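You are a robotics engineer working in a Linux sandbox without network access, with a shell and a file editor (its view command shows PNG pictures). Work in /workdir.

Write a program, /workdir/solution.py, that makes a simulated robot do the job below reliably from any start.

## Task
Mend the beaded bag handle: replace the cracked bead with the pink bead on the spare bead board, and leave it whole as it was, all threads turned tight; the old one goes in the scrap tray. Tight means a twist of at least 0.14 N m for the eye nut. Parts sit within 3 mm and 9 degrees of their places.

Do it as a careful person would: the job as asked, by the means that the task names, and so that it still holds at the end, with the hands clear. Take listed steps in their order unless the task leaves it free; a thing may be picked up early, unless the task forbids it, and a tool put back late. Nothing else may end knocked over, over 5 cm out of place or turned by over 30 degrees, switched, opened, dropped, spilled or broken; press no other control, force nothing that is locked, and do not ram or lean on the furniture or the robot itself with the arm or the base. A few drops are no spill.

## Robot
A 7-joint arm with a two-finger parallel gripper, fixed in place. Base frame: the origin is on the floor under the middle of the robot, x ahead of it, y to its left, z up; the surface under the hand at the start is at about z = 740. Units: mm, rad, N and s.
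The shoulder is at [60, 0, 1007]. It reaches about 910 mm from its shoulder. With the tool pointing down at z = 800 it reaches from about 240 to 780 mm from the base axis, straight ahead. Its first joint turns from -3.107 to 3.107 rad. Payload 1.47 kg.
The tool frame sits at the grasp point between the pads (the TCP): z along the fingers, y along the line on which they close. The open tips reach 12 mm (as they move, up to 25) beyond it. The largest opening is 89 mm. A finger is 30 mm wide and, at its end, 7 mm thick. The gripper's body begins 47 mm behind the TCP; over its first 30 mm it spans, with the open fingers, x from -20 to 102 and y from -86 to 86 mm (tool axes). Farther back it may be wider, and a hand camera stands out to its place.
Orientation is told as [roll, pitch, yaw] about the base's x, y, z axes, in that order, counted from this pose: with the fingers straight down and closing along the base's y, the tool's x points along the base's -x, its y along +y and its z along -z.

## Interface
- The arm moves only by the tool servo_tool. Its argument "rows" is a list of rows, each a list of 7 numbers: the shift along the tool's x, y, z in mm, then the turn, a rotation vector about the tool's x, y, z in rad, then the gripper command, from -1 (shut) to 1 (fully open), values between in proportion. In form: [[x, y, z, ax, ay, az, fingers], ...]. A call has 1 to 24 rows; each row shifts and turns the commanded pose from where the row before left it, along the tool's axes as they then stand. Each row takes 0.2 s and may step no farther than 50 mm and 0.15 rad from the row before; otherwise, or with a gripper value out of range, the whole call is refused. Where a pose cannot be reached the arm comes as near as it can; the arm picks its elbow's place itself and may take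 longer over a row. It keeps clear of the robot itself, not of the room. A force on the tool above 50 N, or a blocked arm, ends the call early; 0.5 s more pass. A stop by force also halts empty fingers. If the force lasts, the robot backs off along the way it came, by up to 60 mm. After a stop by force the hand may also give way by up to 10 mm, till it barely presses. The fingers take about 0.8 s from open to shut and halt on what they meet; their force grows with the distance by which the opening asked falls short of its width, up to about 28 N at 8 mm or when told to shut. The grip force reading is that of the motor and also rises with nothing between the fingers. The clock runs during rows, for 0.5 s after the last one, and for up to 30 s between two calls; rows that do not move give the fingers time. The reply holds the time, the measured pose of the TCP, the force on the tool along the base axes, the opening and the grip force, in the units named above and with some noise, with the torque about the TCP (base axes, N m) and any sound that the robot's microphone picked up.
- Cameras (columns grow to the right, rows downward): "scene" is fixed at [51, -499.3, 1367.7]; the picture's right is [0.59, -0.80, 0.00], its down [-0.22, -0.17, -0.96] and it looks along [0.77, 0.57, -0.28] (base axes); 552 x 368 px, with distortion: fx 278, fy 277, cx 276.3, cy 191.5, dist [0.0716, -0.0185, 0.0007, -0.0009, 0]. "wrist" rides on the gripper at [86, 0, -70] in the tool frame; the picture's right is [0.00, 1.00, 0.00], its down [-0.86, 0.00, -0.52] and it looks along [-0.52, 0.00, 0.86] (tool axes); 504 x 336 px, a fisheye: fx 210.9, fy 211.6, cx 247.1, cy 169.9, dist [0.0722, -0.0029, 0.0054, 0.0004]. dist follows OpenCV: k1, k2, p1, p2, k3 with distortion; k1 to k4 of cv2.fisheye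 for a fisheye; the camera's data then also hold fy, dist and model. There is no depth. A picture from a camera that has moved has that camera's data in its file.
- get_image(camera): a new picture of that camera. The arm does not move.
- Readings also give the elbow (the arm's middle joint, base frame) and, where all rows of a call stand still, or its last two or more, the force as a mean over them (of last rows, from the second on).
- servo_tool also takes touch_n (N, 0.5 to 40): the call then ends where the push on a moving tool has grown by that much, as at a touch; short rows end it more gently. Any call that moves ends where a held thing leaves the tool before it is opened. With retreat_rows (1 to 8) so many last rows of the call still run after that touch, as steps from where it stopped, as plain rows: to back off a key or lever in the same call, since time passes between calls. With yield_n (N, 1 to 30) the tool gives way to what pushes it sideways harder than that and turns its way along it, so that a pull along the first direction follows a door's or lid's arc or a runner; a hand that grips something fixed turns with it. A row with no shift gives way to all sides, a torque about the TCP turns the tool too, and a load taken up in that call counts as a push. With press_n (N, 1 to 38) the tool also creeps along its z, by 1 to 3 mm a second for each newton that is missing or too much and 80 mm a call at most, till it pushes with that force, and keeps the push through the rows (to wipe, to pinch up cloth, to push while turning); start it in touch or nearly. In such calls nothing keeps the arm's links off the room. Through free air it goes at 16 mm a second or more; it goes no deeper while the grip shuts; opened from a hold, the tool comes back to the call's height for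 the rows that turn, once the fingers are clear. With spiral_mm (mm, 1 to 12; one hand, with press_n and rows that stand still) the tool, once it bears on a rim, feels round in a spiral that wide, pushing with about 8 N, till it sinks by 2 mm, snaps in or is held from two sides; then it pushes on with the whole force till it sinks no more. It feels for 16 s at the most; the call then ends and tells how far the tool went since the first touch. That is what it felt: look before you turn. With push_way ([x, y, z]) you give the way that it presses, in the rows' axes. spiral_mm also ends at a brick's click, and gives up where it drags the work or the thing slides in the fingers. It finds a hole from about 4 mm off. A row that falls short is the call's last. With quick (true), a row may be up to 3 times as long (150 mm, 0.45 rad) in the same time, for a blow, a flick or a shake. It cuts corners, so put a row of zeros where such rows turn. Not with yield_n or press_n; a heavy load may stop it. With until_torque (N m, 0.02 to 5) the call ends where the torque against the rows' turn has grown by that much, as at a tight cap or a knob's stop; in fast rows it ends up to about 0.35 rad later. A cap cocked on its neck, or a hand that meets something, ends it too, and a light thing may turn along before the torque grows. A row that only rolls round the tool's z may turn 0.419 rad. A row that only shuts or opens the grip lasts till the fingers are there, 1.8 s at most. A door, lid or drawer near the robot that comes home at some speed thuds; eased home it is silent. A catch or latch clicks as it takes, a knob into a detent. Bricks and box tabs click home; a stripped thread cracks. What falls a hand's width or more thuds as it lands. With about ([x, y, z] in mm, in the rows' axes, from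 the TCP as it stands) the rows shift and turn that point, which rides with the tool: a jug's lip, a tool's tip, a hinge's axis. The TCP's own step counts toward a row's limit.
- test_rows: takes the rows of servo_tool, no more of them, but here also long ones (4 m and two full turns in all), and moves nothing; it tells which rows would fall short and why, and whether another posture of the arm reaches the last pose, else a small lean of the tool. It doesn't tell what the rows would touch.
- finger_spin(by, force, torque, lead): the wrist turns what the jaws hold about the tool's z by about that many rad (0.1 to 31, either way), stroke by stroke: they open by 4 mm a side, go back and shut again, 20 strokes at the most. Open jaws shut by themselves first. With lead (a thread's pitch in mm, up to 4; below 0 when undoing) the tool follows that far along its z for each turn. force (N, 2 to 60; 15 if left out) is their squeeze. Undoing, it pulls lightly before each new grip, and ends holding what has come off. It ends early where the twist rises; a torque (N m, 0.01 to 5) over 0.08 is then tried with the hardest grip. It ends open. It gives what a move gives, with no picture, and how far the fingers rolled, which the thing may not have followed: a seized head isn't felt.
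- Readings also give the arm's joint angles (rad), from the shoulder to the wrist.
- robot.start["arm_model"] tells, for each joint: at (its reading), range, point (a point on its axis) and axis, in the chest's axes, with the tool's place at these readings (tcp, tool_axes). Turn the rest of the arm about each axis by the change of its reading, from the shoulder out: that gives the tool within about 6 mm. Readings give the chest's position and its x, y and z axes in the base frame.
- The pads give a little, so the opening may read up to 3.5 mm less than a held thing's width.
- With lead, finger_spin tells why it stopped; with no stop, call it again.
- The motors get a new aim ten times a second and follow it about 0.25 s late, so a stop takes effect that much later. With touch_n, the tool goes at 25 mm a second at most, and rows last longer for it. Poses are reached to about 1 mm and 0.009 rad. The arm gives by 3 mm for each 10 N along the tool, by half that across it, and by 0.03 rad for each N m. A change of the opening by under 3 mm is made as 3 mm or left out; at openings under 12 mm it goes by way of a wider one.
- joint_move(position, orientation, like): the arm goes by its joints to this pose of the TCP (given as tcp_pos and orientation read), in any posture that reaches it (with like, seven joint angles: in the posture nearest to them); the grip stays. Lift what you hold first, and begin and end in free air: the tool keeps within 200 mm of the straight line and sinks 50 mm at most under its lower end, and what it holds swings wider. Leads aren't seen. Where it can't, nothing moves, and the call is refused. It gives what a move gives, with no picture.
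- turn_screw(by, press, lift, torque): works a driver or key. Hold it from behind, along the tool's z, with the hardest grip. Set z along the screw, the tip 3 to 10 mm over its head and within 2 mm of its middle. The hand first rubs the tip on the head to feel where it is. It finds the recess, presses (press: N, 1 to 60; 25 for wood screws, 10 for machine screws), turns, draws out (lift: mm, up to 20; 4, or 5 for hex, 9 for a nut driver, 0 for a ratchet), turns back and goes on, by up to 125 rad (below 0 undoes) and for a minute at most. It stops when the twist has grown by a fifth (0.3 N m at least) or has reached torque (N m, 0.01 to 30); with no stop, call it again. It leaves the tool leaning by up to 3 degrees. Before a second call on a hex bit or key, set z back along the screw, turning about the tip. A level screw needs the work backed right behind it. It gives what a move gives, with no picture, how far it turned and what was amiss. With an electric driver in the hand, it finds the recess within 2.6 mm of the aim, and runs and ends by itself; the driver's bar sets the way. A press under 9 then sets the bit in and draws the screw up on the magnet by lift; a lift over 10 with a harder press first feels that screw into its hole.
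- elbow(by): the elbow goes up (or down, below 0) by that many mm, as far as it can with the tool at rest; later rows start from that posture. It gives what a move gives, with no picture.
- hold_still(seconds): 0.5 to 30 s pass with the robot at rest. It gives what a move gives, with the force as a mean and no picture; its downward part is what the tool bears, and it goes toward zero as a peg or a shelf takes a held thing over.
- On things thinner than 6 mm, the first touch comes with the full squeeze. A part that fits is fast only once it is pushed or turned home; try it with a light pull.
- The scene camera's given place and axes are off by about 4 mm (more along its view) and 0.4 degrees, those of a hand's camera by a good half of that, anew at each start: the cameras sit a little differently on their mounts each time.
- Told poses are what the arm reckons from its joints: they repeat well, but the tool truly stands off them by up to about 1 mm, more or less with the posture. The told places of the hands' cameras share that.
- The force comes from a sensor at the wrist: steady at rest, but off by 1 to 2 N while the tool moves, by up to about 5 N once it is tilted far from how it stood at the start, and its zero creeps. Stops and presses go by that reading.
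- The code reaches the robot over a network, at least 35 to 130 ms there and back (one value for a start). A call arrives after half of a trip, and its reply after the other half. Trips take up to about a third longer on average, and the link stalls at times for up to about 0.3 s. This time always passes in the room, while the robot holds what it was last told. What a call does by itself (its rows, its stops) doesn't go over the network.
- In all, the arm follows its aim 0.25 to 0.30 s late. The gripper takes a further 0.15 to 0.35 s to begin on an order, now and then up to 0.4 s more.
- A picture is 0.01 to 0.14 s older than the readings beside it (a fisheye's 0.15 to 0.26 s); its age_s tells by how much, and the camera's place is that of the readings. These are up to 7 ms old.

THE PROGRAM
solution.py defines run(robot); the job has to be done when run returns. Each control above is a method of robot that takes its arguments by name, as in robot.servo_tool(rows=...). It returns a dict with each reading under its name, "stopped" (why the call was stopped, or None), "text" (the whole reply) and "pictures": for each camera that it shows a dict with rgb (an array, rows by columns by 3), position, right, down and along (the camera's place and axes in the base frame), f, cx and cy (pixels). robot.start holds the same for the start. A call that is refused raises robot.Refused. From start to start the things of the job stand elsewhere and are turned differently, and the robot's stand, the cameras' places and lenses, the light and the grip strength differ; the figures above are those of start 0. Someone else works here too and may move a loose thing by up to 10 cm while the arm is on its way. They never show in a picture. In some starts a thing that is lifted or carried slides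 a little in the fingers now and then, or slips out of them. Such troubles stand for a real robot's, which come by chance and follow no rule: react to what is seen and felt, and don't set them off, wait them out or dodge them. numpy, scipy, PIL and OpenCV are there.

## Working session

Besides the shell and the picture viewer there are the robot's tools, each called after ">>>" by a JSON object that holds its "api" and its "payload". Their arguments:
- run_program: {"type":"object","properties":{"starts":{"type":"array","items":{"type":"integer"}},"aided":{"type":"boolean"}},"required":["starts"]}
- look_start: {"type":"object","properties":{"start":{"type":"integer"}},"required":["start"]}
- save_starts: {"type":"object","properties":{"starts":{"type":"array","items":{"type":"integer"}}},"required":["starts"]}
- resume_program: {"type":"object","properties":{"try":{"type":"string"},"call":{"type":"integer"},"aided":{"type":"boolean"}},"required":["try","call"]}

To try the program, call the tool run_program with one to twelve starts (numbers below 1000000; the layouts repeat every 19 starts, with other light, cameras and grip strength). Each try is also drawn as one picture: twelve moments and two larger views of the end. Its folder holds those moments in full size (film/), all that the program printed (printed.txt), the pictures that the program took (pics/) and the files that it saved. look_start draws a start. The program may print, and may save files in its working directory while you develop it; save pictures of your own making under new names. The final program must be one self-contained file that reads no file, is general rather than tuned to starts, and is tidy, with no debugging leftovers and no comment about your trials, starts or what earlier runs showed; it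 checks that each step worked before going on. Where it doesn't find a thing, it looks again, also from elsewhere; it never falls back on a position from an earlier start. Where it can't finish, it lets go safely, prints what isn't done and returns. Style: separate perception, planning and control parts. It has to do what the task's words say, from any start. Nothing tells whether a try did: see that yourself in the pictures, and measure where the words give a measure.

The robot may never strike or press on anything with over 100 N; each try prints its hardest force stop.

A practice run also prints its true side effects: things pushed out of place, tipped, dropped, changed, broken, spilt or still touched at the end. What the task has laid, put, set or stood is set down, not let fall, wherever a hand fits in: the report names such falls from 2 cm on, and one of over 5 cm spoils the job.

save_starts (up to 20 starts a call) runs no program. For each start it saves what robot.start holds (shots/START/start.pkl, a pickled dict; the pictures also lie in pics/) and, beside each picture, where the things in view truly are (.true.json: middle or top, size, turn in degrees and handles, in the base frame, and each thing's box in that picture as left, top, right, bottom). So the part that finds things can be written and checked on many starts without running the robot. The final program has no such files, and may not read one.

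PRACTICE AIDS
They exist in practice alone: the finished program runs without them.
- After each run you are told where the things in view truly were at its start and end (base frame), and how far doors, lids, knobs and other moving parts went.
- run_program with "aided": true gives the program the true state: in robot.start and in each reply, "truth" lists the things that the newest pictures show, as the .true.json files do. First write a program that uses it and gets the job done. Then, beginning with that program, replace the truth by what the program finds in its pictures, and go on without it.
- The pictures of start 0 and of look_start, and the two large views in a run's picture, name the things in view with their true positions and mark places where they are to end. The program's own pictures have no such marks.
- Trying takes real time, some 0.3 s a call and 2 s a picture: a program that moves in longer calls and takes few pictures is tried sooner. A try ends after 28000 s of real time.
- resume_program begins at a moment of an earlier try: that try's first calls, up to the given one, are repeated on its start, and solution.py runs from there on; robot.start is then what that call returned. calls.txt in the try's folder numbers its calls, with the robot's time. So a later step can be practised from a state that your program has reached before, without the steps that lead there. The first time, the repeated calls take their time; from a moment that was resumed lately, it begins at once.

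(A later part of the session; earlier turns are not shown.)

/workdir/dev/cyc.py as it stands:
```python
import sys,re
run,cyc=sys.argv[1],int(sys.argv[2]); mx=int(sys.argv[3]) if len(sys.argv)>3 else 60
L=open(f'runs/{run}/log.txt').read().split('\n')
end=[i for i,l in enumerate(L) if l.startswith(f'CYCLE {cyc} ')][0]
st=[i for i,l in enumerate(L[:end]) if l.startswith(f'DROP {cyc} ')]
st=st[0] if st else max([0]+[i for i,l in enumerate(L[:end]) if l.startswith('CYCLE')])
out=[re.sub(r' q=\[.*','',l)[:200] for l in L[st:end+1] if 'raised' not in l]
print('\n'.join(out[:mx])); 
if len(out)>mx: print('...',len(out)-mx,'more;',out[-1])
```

```bash
cd /workdir; sed -i "s/if 'raised' not in l/if 'raised' not in l and ('fit_any' not in l or len(sys.argv)>4)/; s/re.sub(r' q=\\\\\[.\*','',l)/l.replace('look_from\/_look2','')/" dev/cyc.py; python3 dev/cyc.py 025_start280 1 34; python3 dev/cyc.py 025_start271 5 90 | grep -v "recognise None"
```

```text
DROP 1 teal bead near [ 679.9 -297.8  988.1] t=451.9
  _take STOP None thud
  PRINT setback: the teal bead slipped out of the fingers
LOOK 20 _pinch_on_rod/ t=463.2 tcp=[565.3, -415.9, 974.6] q=[-0.2  0.4 -0.4  1.8 -0.9  0.6  1.5]
  fit_rod_tip [ 566.5 -424.2] 1.38 | truth cracked bead err [ 0.5 -0.2] z 811.0 yaw -134.0 tilt 0
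  shut_on False 5.5 of 22.0
LOOK 21 overview/ t=479.7 tcp=[535.2, -359.1, 1049.7] q=[-0.4  0.2 -0.2  1.6 -0.1  1.1  0.5]
LOOK 22 _inspect/ t=488.5 tcp=[753.7, -281.4, 821.2] q=[ 0.   0.9 -0.4  1.4 -0.7  0.5  1.6]
  recognise teal bead [ 772.5 -275.8] floor 743 lying 130 | truth teal bead err [0.5 0.2] z 754.0 yaw 40.0 tilt 90
LOOK 23 _inspect/ t=495.2 tcp=[768.9, -268.4, 820.0] q=[ 0.   1.  -0.4  1.3 -0.7  0.5  1.6]
  recognise teal bead [ 772.2 -275.5] floor 743 lying 130 | truth teal bead err [0.2 0.5] z 754.0 yaw 40.0 tilt 90
LOOK 24 _inspect/ t=502.8 tcp=[761.4, -298.5, 821.7] q=[-0.   1.1 -0.4  1.1 -0.6  0.8  1.6]
  recognise cream bead [ 764.1 -305.3] floor 743 upright -68 | truth cream bead err [0.1 0.7] z 760.0 yaw -117.0 tilt 0
LOOK 25 _inspect/ t=510.8 tcp=[756.5, -221.4, 817.7] q=[ 0.1  0.8 -0.5  1.6 -0.9  0.2  1.6]
  find_eye_angle 29
  recognise spacer bead [ 761.8 -227. ] floor 743 upright -62 | truth spacer bead err [-0.2  1. ] z 748.0 yaw -114.0 tilt 0
LOOK 26 _inspect/ t=517.1 tcp=[719.7, -259.7, 817.7] q=[ 0.1  0.8 -0.5  1.6 -0.8  0.4  1.7]
  find_eye_angle 133
  recognise spacer bead [ 722.8 -266. ] floor 743 upright -66 | truth spacer bead err [-0.2 -0. ] z 748.0 yaw -117.0 tilt 0
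  pick None
  drag teal bead swing -0.00 tilt 0.40 from [ 772.2 -275.5] to [ 751.  -254.3]
  feel True off [ 0.4 -0.6  2.6] F [0.2, -0.1, -0.3]
LOOK 27 _inspect/ t=547.3 tcp=[743.3, -255.8, 820.7] q=[-0.5  0.8  0.1  1.5  1.2  0.5 -1.8]
  recognise teal bead [ 771.5 -276.2] floor 743 lying 130 | truth teal bead err [-1.5 -0.2] z 754.0 yaw 38.0 tilt 90
LOOK 28 _inspect/ t=558.8 tcp=[768.0, -269.3, 820.8] q=[ 0.1  1.  -0.5  1.3 -0.6  0.5  1.5]
  recognise teal bead [ 772.7 -276.3] floor 743 lying 130 | truth teal bead err [-0.3 -0.3] z 754.0 yaw 38.0 tilt 90
  raise_elbow [-0.   1.  -0.4  1.3 -0.8  0.5  1.6] off [ 0.1 -0.1  0.2]
LOOK 29 _inspect/ t=562.1 tcp=[769.6, -269.3, 820.5] q=[-0.   1.  -0.4  1.3 -0.8  0.5  1.6]
  recognise teal bead [ 772.6 -276.3] floor 743 lying 128 | truth teal bead err [-0.4 -0.3] z 754.0 yaw 38.0 tilt 90
  pick None
  drag teal bead swing -0.00 tilt 0.40 from [ 772.6 -276.3] to [ 751.4 -255.1]
  feel True off [0.1 0.2 2.5] F [0.5, 0.0, 0.1]
LOOK 30 _inspect/ t=595.4 tcp=[743.9, -257.1, 820.5] q=[-0.6  0.8  0.2  1.5  1.1  0.4 -1.7]
  recognise teal bead [ 772.1 -277.4] floor 743 lying 126 | truth teal bead err [-0.9 -0.4] z 754.0 yaw 39.0 tilt 90
... 97 more; CYCLE 1 teal bead ok 608 s
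DROP 5 cream bead near [556.6 326.2 989. ] t=1007.3
  _take STOP None thud
  PRINT setback: the cream bead slipped out of the fingers
LOOK 65 _pinch_on_rod/ t=1018.1 tcp=[544.8, 153.2, 976.9] q=[ 0.6 -0.1 -0.1  2.3 -1.1  0.8  1.8]
  fit_rod_tip [551.2 149.7] 1.19 | truth cracked bead err [ 1.2 -0.3] z 811.0 yaw -89.0 tilt 0
  shut_on False 5.8 of 32.0
LOOK 66 overview/ t=1034.0 tcp=[481.3, 164.8, 1050.8] q=[ 0.8 -0.3 -0.3  2.1 -0.3  1.1  0.8]
LOOK 67 _inspect/ t=1041.2 tcp=[594.8, 209.9, 818.7] q=[ 0.7  0.5 -0.1  2.  -1.2  0.8  2.2]
LOOK 68 _inspect/ t=1053.1 tcp=[698.1, 40.2, 822.8] q=[-0.1  0.7 -0.1  1.6  1.   1.1 -2.1]
LOOK 69 _inspect/ t=1064.8 tcp=[588.6, 17.0, 818.7] q=[ 0.4  0.3 -0.2  2.2 -1.5  0.6  2.3]
LOOK 70 _inspect/ t=1071.4 tcp=[579.3, 193.4, 834.0] q=[ 0.7  0.8 -0.   1.4 -0.7  1.5  2.4]
LOOK 71 overview/ t=1078.7 tcp=[398.3, 142.1, 1049.8] q=[ 0.7 -0.6 -0.2  2.4 -0.3  1.1  0.8]
LOOK 72 _inspect/ t=1086.3 tcp=[594.4, -13.4, 819.2] q=[ 0.3  0.3 -0.2  2.2 -1.5  0.6  2.3]
LOOK 73 _inspect/ t=1094.1 tcp=[495.6, 178.7, 818.6] q=[ 0.5  0.2  0.1  2.4 -1.5  0.7  2.4]
LOOK 74 overview/ t=1100.6 tcp=[507.7, -29.2, 1050.5] q=[ 0.5 -0.3 -0.4  2.1 -0.3  1.1  0.8]
LOOK 75 _inspect/ t=1109.1 tcp=[614.8, 188.8, 818.8] q=[ 0.7  0.7 -0.2  1.6 -0.7  1.2  2.2]
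LOOK 76 overview/ t=1116.8 tcp=[381.3, 334.5, 1050.1] q=[ 0.9 -0.2 -0.   2.1 -0.2  1.1  0.7]
LOOK 77 _inspect/ t=1124.6 tcp=[569.6, 211.2, 819.4] q=[ 0.7  0.4 -0.1  2.1 -1.2  0.8  2.2]
LOOK 78 _inspect/ t=1131.2 tcp=[496.3, 336.7, 818.5] q=[ 0.8  0.3  0.   2.2 -1.7  0.6  2.3]
LOOK 79 overview/ t=1137.9 tcp=[643.1, 211.0, 1050.5] q=[ 0.4  0.3 -0.1  1.5 -0.1  1.1  0.6]
LOOK 80 _inspect/ t=1145.6 tcp=[623.4, 203.7, 818.8] q=[ 0.8  0.7 -0.3  1.7 -0.8  0.9  2.1]
LOOK 81 _inspect/ t=1151.3 tcp=[599.2, 193.8, 819.0] q=[ 0.8  0.6 -0.3  1.8 -0.9  0.9  2.2]
  raise_elbow [-0.1 -0.6 -0.1  2.4 -0.2  1.1  0.6] off [ 0.1 -0.1  0.2]
LOOK 82 overview/ t=1160.4 tcp=[410.2, -101.1, 1050.8] q=[-0.1 -0.6 -0.1  2.4 -0.2  1.1  0.6]
  raise_elbow [-0.5 -0.5 -0.5  2.5  0.2  1.8 -2.6] off [0.3 0.6 0.5]
LOOK 83 _inspect/ t=1174.2 tcp=[190.8, -86.4, 864.2] q=[-0.5 -0.3 -0.5  2.7  0.2  1.4 -2.8]
  raise_elbow [-0.6 -0.3  0.6  2.5 -0.9  0.6  1.6] off [-0.4 -0.2 -0.1]
LOOK 84 _inspect/ t=1188.2 tcp=[514.0, -108.6, 819.5] q=[-0.7  0.2  0.6  2.5 -1.6  0.7  2.4]
  raise_elbow [ 0.7 -0.5  0.4  2.3  0.   1.1  0.6] off [ 0.6 -0.7 -0.1]
LOOK 85 overview/ t=1198.8 tcp=[254.6, 336.8, 1050.2] q=[ 0.7 -0.5  0.4  2.3  0.   1.1  0.6]
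  raise_elbow [ 1.  -0.3  0.7  2.3 -0.5  1.5  2.2] off [ 0.5 -0.2 -0.3]
LOOK 86 _inspect/ t=1208.1 tcp=[143.5, 314.8, 818.7] q=[ 1.   0.2  0.8  2.4 -0.8  1.3  2.7]
  PRINT setback: the arm fell short of a pose
  raise_elbow [ 2.2 -0.4 -0.5  2.2 -0.4  1.2  1. ] off [-1.7 -0.2 -0.2]
LOOK 87 overview/ t=1222.7 tcp=[84.1, 413.3, 1050.1] q=[ 2.2 -0.4 -0.5  2.2 -0.4  1.2  1. ]
  PRINT setback: the arm fell short of a pose
LOOK 88 overview/ t=1232.3 tcp=[-3.3, 421.9, 1050.3] q=[ 2.2 -0.4 -0.4  2.2 -0.4  1.1  1. ]
LOOK 89 _inspect/ t=1240.1 tcp=[37.3, 529.7, 818.5] q=[ 2.1  0.4 -0.3  2.2 -1.3  0.6  2.3]
LOOK 90 _inspect/ t=1247.7 tcp=[94.7, 594.2, 818.8] q=[ 2.   0.5 -0.4  2.  -1.2  0.6  2.1]
LOOK 91 _inspect/ t=1254.8 tcp=[28.4, 484.2, 818.8] q=[ 2.1  0.3 -0.3  2.4 -1.4  0.7  2.3]
  PRINT setback: the arm fell short of a pose
LOOK 92 overview/ t=1264.2 tcp=[-55.6, 418.7, 1050.2] q=[ 2.4 -0.3 -0.4  2.2 -0.4  1.1  0.9]
  PRINT setback: the arm fell short of a pose
LOOK 93 overview/ t=1274.3 tcp=[-137.3, 430.3, 1050.8] q=[ 2.7 -0.2 -0.6  2.1 -0.3  1.1  0.9]
LOOK 94 _inspect/ t=1282.1 tcp=[4.0, 609.6, 819.0] q=[ 2.2  0.6 -0.5  1.9 -1.1  0.5  2. ]
  raise_elbow [ 1.1  0.7  1.6  2.1 -1.5  1.4  1.9] off [-0.   0.9 -0.4]
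LOOK 95 _inspect/ t=1292.1 tcp=[-270.5, 437.3, 819.1] q=[ 1.4  0.9  1.2  2.1 -1.8  1.4  2.2]
  raise_elbow [ 0.9  0.7  1.8  2.2 -1.5  1.6  2. ] off [-0.4  1.1  0.1]
LOOK 96 _inspect/ t=1298.8 tcp=[-234.8, 408.7, 818.4] q=[ 1.2  0.9  1.3  2.3 -1.8  1.5  2.3]
  raise_elbow [ 1.7  0.5  0.7  1.6 -1.3  1.1  1.7] off [-0.8 -0.1  0.8]
... 25 more; CYCLE 5 cream bead FAILED GiveUp('the hand could not be freed') 
```

```bash
cd /workdir && ls && wc -l src/*.py && cat src/0_head.py && cat dev/build.sh
```

```text
__pycache__
dev
pics
runs
shots
solution.py
src
start0
  176 src/0_head.py
  449 src/1_perception.py
  464 src/2_planning.py
  745 src/3_control.py
 1834 total
"""Mend the beaded bag handle.

The handle stands upright in a jig. The program unscrews its eye nut, parks the beads that sit
above the cracked one, sets the cracked bead in the scrap tray, threads the spare and the parked
beads back on in their old order, and tightens the nut.

Beads are pinched with the lower corner of the leaning fingers. The rod then passes in front of
the hand, and the wrist camera looks straight down the bead's hole.

Units are mm, rad, N and N m, in the base frame unless a name says otherwise.
"""
import itertools
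import math
from contextlib import suppress
from dataclasses import dataclass, replace

import cv2
import numpy as np
from scipy.optimize import minimize
from scipy.spatial.transform import Rotation


# ======================================================================================
# The things of the job, and the hand
# ======================================================================================

@dataclass(frozen=True)
class Kind:
    """A round part of the handle. For the eye nut this is its body, without the eye."""
    name: str
    colour: str
    radius: float
    height: float
    bevel: float


TEAL = Kind("teal bead", "teal", 11.0, 20.0, 3.0)
PINK = Kind("pink bead", "pink", 13.5, 24.0, 4.0)
CREAM = Kind("cream bead", "cream", 16.0, 32.0, 5.0)
SPACER = Kind("spacer bead", "gold", 9.0, 9.0, 3.0)
BLUE = Kind("blue bead", "blue", 11.0, 20.0, 3.0)
NUT = Kind("eye nut", "gold", 11.0, 15.0, 1.0)

BEAD_ORDER = (TEAL, PINK, SPACER, CREAM, SPACER, PINK, TEAL)   # from the foot up, as on the leaflet
HOLE_RADIUS = 3.9
ROD_RADIUS = 3.0
NUT_HEIGHT = 36.0
EYE_WIDTH, EYE_THICKNESS = 20.0, 6.0
THREAD_PITCH = 1.0
THREAD_LEAD_IN = 4.0          # the nut slips this far over the rod before its thread bites

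ROUGH_TABLE_Z = 740.0         # refined by touch
FIRST_BEAD_LEVEL = 39.0       # these three are heights above the table
ROD_TIP_LEVEL = 187.0
HANDLE_TOP_LEVEL = 213.0


@dataclass(frozen=True)
class Shape:
    """A flat thing on the table, made of centred blocks (length, width, height)."""
    colours: tuple
    blocks: tuple
    floor: float = None       # height of the inner floor, for a tray


JIG = Shape(("teal",), ((80, 60, 16), (120, 22, 10), (50, 40, 36)))
BEAD_TRAY = Shape(("grey",), ((220, 140, 12),), floor=4.0)
SCRAP_TRAY = Shape(("red",), ((110, 80, 25),), floor=4.0)
BOARD = Shape(("wood", "red", "blue"), ((180, 50, 12),))
TRAY_WALL = 4.0
BOARD_PEG_SPACING = 60.0


UPRIGHT, LYING, INVERTED = "upright", "lying", "inverted"      # only the nut can stand inverted


@dataclass(eq=False)
class Part:
    """One part and where it was last known to be."""
    kind: Kind
    name: str
    xy: np.ndarray = None     # its middle; None while it is on the rod or in the hand
    floor: float = None       # height of what it rests on
    stance: str = UPRIGHT
    angle: float = 0.0        # lying: the way from its foot to its top; upright nut: its eye's plane

    def rest_as(self, other):
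        self.xy, self.floor, self.stance, self.angle = other.xy, other.floor, other.stance, other.angle


@dataclass(frozen=True, eq=False)
class Footprint:
    """A Shape at a place on the table."""
    shape: Shape
    xy: np.ndarray
    yaw: float

    def to_base(self, local):
        return self.xy + np.asarray(local, float) @ plane_turn(self.yaw).T

    def depth(self, xy, block=0):
        """How far points lie inside the outline of a block (below 0: outside)."""
        local = (np.asarray(xy, float) - self.xy) @ plane_turn(self.yaw)
        return (np.array(self.shape.blocks[block][:2]) / 2 - np.abs(local)).min(axis=-1)


UP = np.array([0.0, 0.0, 1.0])
FULL_GAP = 88.8
PAD_INSET = 1.0                                    # a pad ends this far inside its finger's outline
FINGER_TIP = 24.8                                  # beyond the TCP, with the fingers on a bead
CAMERA = np.array([86.0, 0.0, -70.0])              # these four are points in the tool frame
REAR_CORNER = np.array([-15.0, 0.0, FINGER_TIP])
FRONT_CORNER = np.array([15.0, 0.0, FINGER_TIP])
TIP_MIDDLE = np.array([0.0, 0.0, FINGER_TIP])
LEAN = math.atan2(CAMERA[0] - REAR_CORNER[0], REAR_CORNER[2] - CAMERA[2])   # camera above REAR_CORNER
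FINGERS_DOWN = np.diag([-1.0, 1.0, -1.0])


def wrap(angle):
    return (angle + math.pi) % (2 * math.pi) - math.pi


def bearing(xy):
    return math.atan2(xy[1], xy[0])


def direction(angle):
    return np.array([math.cos(angle), math.sin(angle)])


def plane_turn(angle):
    return np.column_stack([direction(angle), direction(angle + math.pi / 2)])


def at(xy, z):
    """Points of the plane, raised to height z."""
    xy = np.asarray(xy, float)
    return np.concatenate([xy, np.full(xy.shape[:-1] + (1,), float(z))], axis=-1)


def circle(radius, count=24):
    angles = np.linspace(0, 2 * math.pi, count, endpoint=False)
    return radius * np.column_stack([np.cos(angles), np.sin(angles)])


def grid(half_x, half_y, step):
    """Points that fill a centred rectangle, its edges included."""
    xs, ys = (np.linspace(-half, half, 1 + math.ceil(2 * half / step)) for half in (half_x, half_y))
    return np.stack(np.meshgrid(xs, ys), axis=-1).reshape(-1, 2)


def tool_axes(orientation):
    return Rotation.from_euler("xyz", orientation).as_matrix() @ FINGERS_DOWN


def tip_reach(gap):
    """How far the finger tips reach beyond the TCP; they swing on links 55 mm long."""
    return math.sqrt(55.0 ** 2 - (gap / 2 - 8.9) ** 2) - 30.04


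def hand_boxes(gap):
    """The hand as boxes (low corner, high corner) in the tool frame."""
    tip, side = tip_reach(gap), gap / 2
    finger = [((-15, side, tip - 56), (15, side + 7, tip)),
              ((-8, side, tip - 56), (8, side + 13, tip - 16)),
              ((-15, side, tip - 62), (15, side + 20, tip - 33)),
              ((-15, 0, -95), (15, min(side + 50, 86), tip - 55))]
    mirrored = [((low[0], -high[1], low[2]), (high[0], -low[1], high[2])) for low, high in finger]
    body = [((-28, -56, -85), (28, 56, -42)),
            ((-38, -56, -150), (38, 56, -85)),
            ((-58, -16, -118), (-28, 16, -75)),
            ((-42, -56, -295), (42, 56, -150)),
            ((36, -16, -125), (113, 16, -61))]     # the camera on its stalk comes last
    return np.array(finger + mirrored + body, float)


#!/bin/bash
# usage: build.sh [debug] [extra files]
cd /workdir
cat src/[0-9]_*.py > solution.py
if [ "$1" = debug ]; then shift; cat dev/debug_tail.py "$@" >> solution.py; fi
python3 -m py_compile solution.py && wc -l solution.py
```

```bash
cd /workdir && cat src/1_perception.py
```

```text
# ======================================================================================
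# Perception
# ======================================================================================

# Hue (degrees), hue tolerance and saturation range of the log colour ratios, taken
# relative to the table top so that the light's and the camera's cast drop out.
COLOURS = {
    "pink": (39, 12, 0.25, 9.0),
    "red": (13, 12, 0.35, 9.0),
    "teal": (170, 20, 0.22, 9.0),
    "gold": (-75, 20, 0.28, 9.0),
    "blue": (122, 15, 0.40, 9.0),
    "grey": (121, 24, 0.11, 0.34),
    "wood": (-63, 24, 0.06, 0.26),
    "cream": (0, 180, 0.0, 0.08),      # the table's own tint
}


@dataclass(frozen=True, eq=False)
class Camera:
    """The wrist camera's place and axes in the tool frame, and the tint it gives the table top."""
    place: np.ndarray
    axes: np.ndarray
    tint: np.ndarray = None

    @classmethod
    def as_told(cls, picture, readings):
        to_tool = tool_axes(readings["orientation"]).T
        return cls(to_tool @ (np.array(picture["position"]) - readings["tcp_pos"]),
                   to_tool @ np.column_stack([picture["right"], picture["down"], picture["along"]]))


class View:
    """One wrist picture: its geometry, its colours and which pixels the hand leaves free."""

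    def __init__(self, camera, picture, readings):
        self.picture = picture
        self.tcp = np.array(readings["tcp_pos"], float)
        self.tool = tool_axes(readings["orientation"])
        self.gap = readings["finger_gap"]
        self.eye = self.tcp + self.tool @ camera.place
        self.axes = self.tool @ camera.axes
        smooth = cv2.GaussianBlur(picture["rgb"].astype(np.float32), (0, 0), 0.7)
        logs = np.log(smooth + 6.0)
        self.light = logs.mean(axis=2)
        self.glare = (smooth[..., :2].min(axis=2) > 240).astype(np.float32)
        self.free = self._free_pixels()
        ratios = np.dstack([logs[..., 0] - logs[..., 1], logs[..., 2] - logs[..., 1]])
        self.tint = self._commonest(ratios) if camera.tint is None else camera.tint
        self.chroma = (ratios - self.tint).astype(np.float32)
        self.looks = np.dstack([self.chroma, 0.4 * self.light])

    def project(self, points):
        x, y, z = np.moveaxis((np.asarray(points, float) - self.eye) @ self.axes, -1, 0)
        off_axis = np.hypot(x, y) + 1e-9
        theta = np.arctan2(off_axis, z)
        scale = theta * np.polyval([*self.picture["dist"][3::-1], 1.0], theta ** 2) / off_axis
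        return np.stack([self.picture["cx"] + self.picture["f"] * scale * x,
                         self.picture["cy"] + self.picture["fy"] * scale * y], axis=-1)

    @staticmethod
    def read(image, pixels):
        """An image's values at sub-pixel places; 0 outside it."""
        maps = np.ascontiguousarray(pixels, np.float32).reshape(-1, pixels.shape[-2], 2)
        values = cv2.remap(image, maps, None, cv2.INTER_LINEAR)
        return values.reshape(pixels.shape[:-1] + image.shape[2:])

    def sample(self, image, points):
        return self.read(image, self.project(points))

    def mask(self, *colours):
        a, b = self.chroma[..., 0], self.chroma[..., 1]
        hue, saturation = np.degrees(np.arctan2(b, a)), np.hypot(a, b)
        found = np.zeros(hue.shape, bool)
        for colour in colours:
            middle, tolerance, least, most = COLOURS[colour]
            found |= ((np.abs((hue - middle + 180) % 360 - 180) <= tolerance)
                      & (saturation >= least) & (saturation <= most))
        return found.astype(np.float32)

    def hide(self, points):
        """Leave out the pixels that a convex body covers."""
        self._cover(self.free, points)

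    def _cover(self, image, points):
        hull = cv2.convexHull(np.round(self.project(points)).astype(np.int32))
        cv2.fillConvexPoly(image, hull, 0.0)

    def _free_pixels(self):
        rows, columns = np.indices(self.light.shape)
        from_middle = np.hypot(columns - self.picture["cx"], rows - self.picture["cy"])
        free = (from_middle < 1.13 * self.picture["f"]).astype(np.float32)
        corners = np.indices((2, 2, 2)).reshape(3, -1).T
        for low, high in hand_boxes(self.gap)[:9]:
            self._cover(free, self.tcp + (low + corners * (high - low)) @ self.tool.T)
        return cv2.erode(free, np.ones((3, 3)))

    def _commonest(self, ratios):
        """The commonest tint in the picture, which is that of the table top."""
        values = ratios[self.free > 0][::7]
        tint = np.median(values, axis=0)
        for window in (0.12, 0.06, 0.04, 0.03):
            near = values[np.linalg.norm(values - tint, axis=1) < window]
            if len(near):
                tint = np.median(near, axis=0)
        return tint


class Plan:
    """A view laid flat on a level plane: a square map around a point."""

    def __init__(self, view, middle, half_size, z, cell):
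        steps = np.arange(-half_size, half_size + cell / 2, cell)
        self.cell = cell
        self.xy = np.asarray(middle) + np.stack(np.meshgrid(steps, steps), axis=-1)
        self.pixels = view.project(at(self.xy, z))
        self.seen = (view.read(view.free, self.pixels) > 0.5).astype(np.float32)

    def offsets(self, reach):
        count = math.ceil(reach / self.cell)
        steps = np.arange(-count, count + 1) * self.cell
        return np.stack(np.meshgrid(steps, steps), axis=-1)

    def mean(self, image, region, least_seen=0.6):
        """An image's mean over a region centred on each cell, and the share of it in sight."""
        kernel = (region / region.sum()).astype(np.float32)
        total, share = (cv2.filter2D(layer, -1, kernel, borderType=cv2.BORDER_CONSTANT)
                        for layer in (View.read(image, self.pixels) * self.seen, self.seen))
        return total / np.maximum(share, least_seen), share

    def rimmed(self, image, radius):
        """How clearly an edge in an image runs all around each cell, at about that radius (0 to 1)."""
        steps = cv2.morphologyEx(View.read(image, self.pixels), cv2.MORPH_GRADIENT, np.ones((3, 3))) * self.seen
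        edges = cv2.dilate(np.clip(steps / 0.15 - 0.25, 0, 1), np.ones((3, 3)))
        around = [np.roll(edges, cells, axis=(0, 1)) for cells in np.round(circle(radius / self.cell)).astype(int)]
        return np.percentile(around, 20, axis=0)


def find_mount_error(views):
    """How far the camera sits from where the views assume it (tool frame), from the pads' edges."""
    along = np.linspace(0.1, 0.9, 12)[:, None]

    def edge_sharpness(view):
        tip = tip_reach(view.gap) - PAD_INSET
        points, outward = [], []
        for y in (view.gap / 2, -view.gap / 2):
            corner = np.array([REAR_CORNER[0] + PAD_INSET, y, tip])
            for edge, normal in (([28.0, 0, 0], [0, 0, 1.0]), ([0, 0, -25.0], [-1.0, 0, 0])):
                points.append(corner + along * edge)
                outward.append(np.tile(normal, (len(along), 1)))
        points, outward = np.vstack(points), np.vstack(outward)
        brightness = np.exp(view.light - np.median(view.light[view.free > 0]))

        def pixels(local):
            return view.project(view.tcp + local @ view.tool.T)

        tangents = np.gradient(pixels(points).reshape(4, -1, 2), axis=1).reshape(-1, 2)
        normals = tangents[:, ::-1] * [1, -1] / np.linalg.norm(tangents, axis=1, keepdims=True)
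        normals *= np.sign(((pixels(points + outward) - pixels(points)) * normals).sum(axis=1))[:, None]

        def score(errors):
            edge = pixels(points - np.asarray(errors)[..., None, :])
            return (view.read(brightness, edge + normals) - view.read(brightness, edge - normals)).mean(axis=-1)

        return score

    scores = [edge_sharpness(view) for view in views]
    coarse = (np.indices((15, 15, 15)).reshape(3, -1).T - 7) * 0.9
    first = coarse[np.argmax(sum(score(coarse) for score in scores))]
    simplex = first + np.vstack([np.zeros(3), 0.6 * np.eye(3)])
    return minimize(lambda error: -sum(score(error) for score in scores), first, method="Nelder-Mead",
                    options={"initial_simplex": simplex, "xatol": 0.03, "fatol": 1.0}).x


def find_shape(view, shape, table_z, near, reach, least_score=0.5):
    """The Footprint of a flat thing within reach of a point, or None."""
    length, _, height = shape.blocks[0]
    size = max(block[0] for block in shape.blocks) / 2 + 20
    mask = view.mask(*shape.colours)

    def best(middle, within, cell, yaws):
        plan = Plan(view, middle, within + size, table_z + 0.75 * height, cell)
        offsets = plan.offsets(math.hypot(size, shape.blocks[0][1] / 2 + 12))
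        allowed = np.linalg.norm(plan.xy - middle, axis=-1) <= within
        results = []
        for yaw in yaws:
            placed = Footprint(shape, np.zeros(2), yaw)
            depth = np.max([placed.depth(offsets, i) for i in range(len(shape.blocks))], axis=0)
            body = np.clip(depth / cell + 0.5, 0, 1)
            border = np.clip(14 / cell - np.abs(depth) / cell, 0, 1)
            whole, _ = plan.mean(mask, body, least_seen=0.35)
            inside, _ = plan.mean(mask, border * body)
            outside, share = plan.mean(mask, border * (1 - body), least_seen=0.3)
            score = ((inside + whole) / 2 - outside) * allowed * (share > 0.3)
            cell_index = np.unravel_index(np.argmax(score), score.shape)
            results.append((score[cell_index], Footprint(shape, plan.xy[cell_index], yaw)))
        return max(results, key=lambda result: result[0])

    _, rough = best(np.asarray(near, float), reach, 4.0, np.radians(np.arange(0, 180, 6)))
    score, fine = best(rough.xy, 7.0, max(1.0, length / 120), rough.yaw + np.radians(np.arange(-5, 6)))
    return fine if score >= least_score else None


def find_board(view, table_z, near, reach):
    """The spare bead board, which is told from other wood by the blue bead on it."""
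    for xy in find_candidates(view, BLUE, table_z + BOARD.blocks[0][2], near, reach):
        board = find_shape(view, BOARD, table_z, xy, BOARD_PEG_SPACING + 15, least_score=0.3)
        if board is not None:
            return board
    return None


def find_bare_table(view, table_z, near, reach):
    """Places with nothing but table top for some way around them."""
    plan = Plan(view, near, reach, table_z, 5.0)
    bare, _ = plan.mean(view.mask("cream"), (np.linalg.norm(plan.offsets(50), axis=-1) <= 50) * 1.0, least_seen=1.0)
    return plan.xy[::4, ::4][bare[::4, ::4] > 0.95]


def find_paper(view, table_z, near, reach, bead_tray):
    """Obstacle points for the leaflet: a wide, pale area that is taken to rise from its edge."""
    plan = Plan(view, near, reach, table_z, 8.0)
    pale = view.read(view.mask("grey"), plan.pixels) * plan.seen > 0.5
    if bead_tray is not None:
        pale &= bead_tray.depth(plan.xy) < -25
    pale = cv2.morphologyEx(pale.astype(np.uint8), cv2.MORPH_OPEN, np.ones((4, 4)))
    pale = cv2.morphologyEx(pale, cv2.MORPH_CLOSE, np.ones((15, 15)))
    inward = cv2.distanceTransform(pale, cv2.DIST_L2, 3) * plan.cell
    return np.column_stack([plan.xy[pale > 0], table_z + np.minimum(2 * inward[pale > 0], 265)])


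def find_candidates(view, kind, floor, near, reach):
    """Places within reach of a point that look like a part of this kind, the likeliest first."""
    plan = Plan(view, near, reach + 30, floor + kind.height / 2, 2.0)
    distance = np.linalg.norm(plan.offsets(kind.radius + 12), axis=-1)
    disc = (distance <= kind.radius - 1) * 1.0
    ring = ((distance >= kind.radius + 4) & (distance <= kind.radius + 11)) * 1.0
    mask = view.mask(kind.colour)
    filled, share = plan.mean(mask, disc)
    score = filled - plan.mean(mask, ring, least_seen=0.3)[0]
    if kind is CREAM:                  # on the table it stands out by its rim alone
        score = np.maximum(score, plan.rimmed(view.light, kind.radius) * filled * (filled > 0.6))
    distance = np.linalg.norm(plan.xy - near, axis=-1)
    score *= (share > 0.5) & (distance <= reach)
    ranks = score - distance / 1500
    places = []
    while len(places) < 6:
        cell_index = np.unravel_index(np.argmax(np.where(score > 0.25, ranks, -9)), score.shape)
        if score[cell_index] <= 0.25:
            break
        places.append(plan.xy[cell_index])
        score[np.linalg.norm(plan.xy - places[-1], axis=-1) < 1.6 * kind.radius] = 0
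    return places


def part_frame(part):
    """A resting part's foot (the middle of its lower face) and the way from there to its top."""
    if part.stance == UPRIGHT:
        return at(part.xy, part.floor), UP
    if part.stance == INVERTED:
        return at(part.xy, part.floor + NUT_HEIGHT), -UP
    axis = at(direction(part.angle), 0)
    return at(part.xy, part.floor + part.kind.radius) - axis * part.kind.height / 2, axis


def ring_around(middle, axis, radius):
    first = np.cross(axis, [0.3, 0.5, 0.81])
    first /= np.linalg.norm(first)
    return middle + circle(radius) @ np.array([first, np.cross(axis, first)])


def body_points(kind, foot, axis):
    """Points on a part's surface whose hull is its outline."""
    profile = [(level, kind.radius - inset)
               for rise, inset in ((0, kind.bevel), (0.3 * kind.bevel, 0.3 * kind.bevel), (kind.bevel, 0))
               for level in (rise, kind.height - rise)]
    return np.vstack([ring_around(foot + level * axis, axis, radius) for level, radius in profile])


def whole_points(kind, foot, axis):
    """The same, and for the nut the room that its eye may take."""
    levels = np.linspace(kind.height, NUT_HEIGHT, 4) if kind is NUT else []
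    return np.vstack([body_points(kind, foot, axis)]
                     + [ring_around(foot + level * axis, axis, EYE_WIDTH / 2) for level in levels])


class Outline:
    """The outline of a convex body in a view, scored for small level shifts of the body."""

    def __init__(self, view, points, count=40):
        self.view = view
        hull = cv2.convexHull(view.project(points).astype(np.float32))[:, 0].astype(float)
        closed = np.vstack([hull, hull[:1]])
        run = np.r_[0, np.cumsum(np.linalg.norm(np.diff(closed, axis=0), axis=1))]
        places = np.linspace(0, run[-1], count, endpoint=False)
        self.pixels = np.column_stack([np.interp(places, run, closed[:, i]) for i in (0, 1)])
        tangents = np.roll(self.pixels, -1, axis=0) - np.roll(self.pixels, 1, axis=0)
        normals = tangents[:, ::-1] * [1, -1] / (np.linalg.norm(tangents, axis=1, keepdims=True) + 1e-9)
        self.normals = normals * np.sign(((self.pixels - self.pixels.mean(axis=0)) * normals).sum())
        middle = points.mean(axis=0)
        self.per_mm = view.project(middle + np.eye(3)[:2]) - view.project(middle)

    def _across(self, image, shifts, half_width):
        pixels = self.pixels + (shifts @ self.per_mm)[:, None, :]
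        step = half_width * self.normals
        seen = self.view.read(self.view.free, pixels)
        weights = seen / np.maximum(seen.sum(axis=1, keepdims=True), 0.5 * seen.shape[1])
        return self.view.read(image, pixels - step) - self.view.read(image, pixels + step), weights

    def sharpness(self, shifts):
        """How clear an edge runs all along the outline."""
        change, weights = self._across(self.view.looks, shifts, 1.0)
        return (np.log1p(np.linalg.norm(change, axis=-1) / 0.1) * weights).sum(axis=1)

    def contrast(self, image, shifts, half_width=2.0):
        """How much higher an image is just inside the outline than just outside."""
        change, weights = self._across(image, shifts, half_width)
        return (change * weights).sum(axis=1)


def hole_outline(view, kind, foot, axis):
    """The outline of the bead's hole on the face that is turned to the camera, if one is."""
    for face, normal in ((foot + kind.height * axis, axis), (foot, -axis)):
        sight = view.eye - face
        if kind is not NUT and sight @ normal > 0.3 * np.linalg.norm(sight):
            return Outline(view, ring_around(face, axis, HOLE_RADIUS), 16)
    return None


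def best_shift(score, reach):
    """The level shift within reach that scores highest, and that score."""
    shift = np.zeros(2)
    for half, step in ((reach, 0.7), (0.8, 0.16)):
        shifts = shift + grid(half, half, step)
        scores = score(shifts)
        shift = shifts[np.argmax(scores)]
    return shift, float(scores.max())


def fit_body(views, masks, kind, foot, axis, reach):
    """Slide a part's model until it matches the views; gives the level shift and the match."""
    models = [(Outline(view, body_points(kind, foot, axis)), hole_outline(view, kind, foot, axis), mask)
              for view, mask in zip(views, masks)]

    def score(shifts):
        return np.mean([outline.sharpness(shifts) + 0.5 * outline.contrast(mask, shifts)
                        + (0 if hole is None else 0.5 * hole.sharpness(shifts))
                        for outline, hole, mask in models], axis=0)

    return best_shift(score, reach)


def fit_part(views, part, reach, angles=None):
    """The part's best place (and angle, out of the given ones), and how well it matches there."""
    masks = [view.mask(part.kind.colour) for view in views]
    results = []
    for angle in [part.angle] if angles is None else angles:
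        trial = replace(part, angle=angle)
        shift, match = fit_body(views, masks, part.kind, *part_frame(trial), reach)
        results.append((replace(trial, xy=part.xy + shift), match))
    return max(results, key=lambda result: result[1])


def fit_lying(views, part):
    rough, _ = fit_part(views, replace(part, stance=LYING), 12.0, np.radians(np.arange(0, 180, 10)))
    fine, match = fit_part(views, rough, 2.0, rough.angle + np.radians(np.arange(-8, 9, 2)))
    if part.kind is NUT:               # its eye is at the end where the gold runs on
        beyond = (grid(6.0, 8.0, 2.0) + [NUT.height / 2 + 9, 0]) @ plane_turn(fine.angle).T
        ahead, behind = (views[0].sample(views[0].mask("gold"), at(fine.xy + side * beyond, fine.floor + NUT.radius))
                         for side in (1, -1))
        fine.angle += math.pi * (behind.sum() > ahead.sum())
    return fine, match


def upper_face(part):
    """The middle of a standing part's upper face."""
    return at(part.xy, part.floor + (NUT_HEIGHT if part.stance == INVERTED else part.kind.height))


def colour_share(view, part):
    """The share of a part's upper side that shows its colour."""
    kind = part.kind
    if part.stance == LYING:
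        across = grid(0.35 * kind.height, 0.6 * kind.radius, 2.0) @ plane_turn(part.angle).T
        points = at(part.xy + across, part.floor + 1.8 * kind.radius)
    else:
        radii = np.linspace(HOLE_RADIUS + 1.5, kind.radius - 1.5, 3)
        points = np.vstack([ring_around(upper_face(part), UP, radius) for radius in radii])
    seen = view.sample(view.free, points)
    coloured = np.maximum(view.mask(kind.colour), view.glare if kind.colour == "gold" else 0)
    return float((view.sample(coloured, points) * seen).sum() / max(seen.sum(), 10))


def hole_darkness(view, part):
    """How much darker the middle of a standing part is than the face around it."""
    hole, face = (view.sample(view.light, ring_around(upper_face(part), UP, radius))
                  for radius in (1.5, HOLE_RADIUS + 2.5))
    return float(np.median(face) - np.median(hole))


def find_eye_angle(view, xy, foot_z):
    """The way the nut's eye runs, from the straight edges that cross its top as seen from above."""
    angles = np.radians(np.arange(180))
    along, across = np.meshgrid(np.arange(-7, 7.1, 0.5), np.arange(-5.5, 5.6, 0.5))
    points = [xy + np.dstack([along, across]) @ plane_turn(angle).T for angle in angles]
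    profiles = view.sample(view.light, at(points, foot_z + NUT_HEIGHT)).mean(axis=2)
    return float(angles[np.argmax((np.diff(profiles, axis=1) ** 2).sum(axis=1))])


def fit_rod_tip(view, xy, tip_z):
    """The middle of the rod's tip as seen from above, and how clear its edge is."""
    outline = Outline(view, at(xy + circle(ROD_RADIUS), tip_z - 1.0), 24)
    shift, match = best_shift(outline.sharpness, 2.5)
    return xy + shift, match


def fit_any_stance(view, trial):
    results = [fit_lying([view], trial)]
    for stance in (UPRIGHT, INVERTED) if trial.kind is NUT else (UPRIGHT,):
        standing, match = fit_part([view], replace(trial, stance=stance), 9.0)
        if trial.kind is NUT and stance == UPRIGHT:
            standing.angle = find_eye_angle(view, standing.xy, standing.floor)
        else:
            match += float(np.clip(hole_darkness(view, standing) - 0.5, -0.5, 0.3))
        results.append((standing, match))
    return max(results, key=lambda result: result[1])


def recognise(view, trial):
    """The part near a trial place, standing or lying, as seen from above; None if it is not there."""
    best, match = fit_any_stance(view, trial)
    if trial.kind in (NUT, SPACER):    # both are brass, and the spacer's small outline fits either quite well
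        _, rival = fit_any_stance(view, replace(best, kind=SPACER if trial.kind is NUT else NUT))
        if match - rival < (-0.6 if trial.kind is NUT else 0.6):
            return None
    return best if match > 1.1 and colour_share(view, best) > 0.5 else None


def crack_strength(view, xy, level):
    """How strongly thin dark lines mark the side of a pink bead that faces the camera."""
    arcs, rises = np.meshgrid(np.arange(-13, 13.1, 0.5), np.arange(7, 18.1, 0.5))
    angles = bearing(view.eye[:2] - xy) + arcs / PINK.radius
    points = np.dstack([xy[0] + PINK.radius * np.cos(angles), xy[1] + PINK.radius * np.sin(angles), level + rises])
    side = view.sample(view.light, points)
    side = np.minimum(side, cv2.morphologyEx(side, cv2.MORPH_OPEN, np.ones((7, 7))) + 0.05)   # no highlights
    lines = cv2.morphologyEx(side, cv2.MORPH_BLACKHAT, np.ones((9, 9)), borderType=cv2.BORDER_REPLICATE)
    return float(np.percentile(lines, 95))
```

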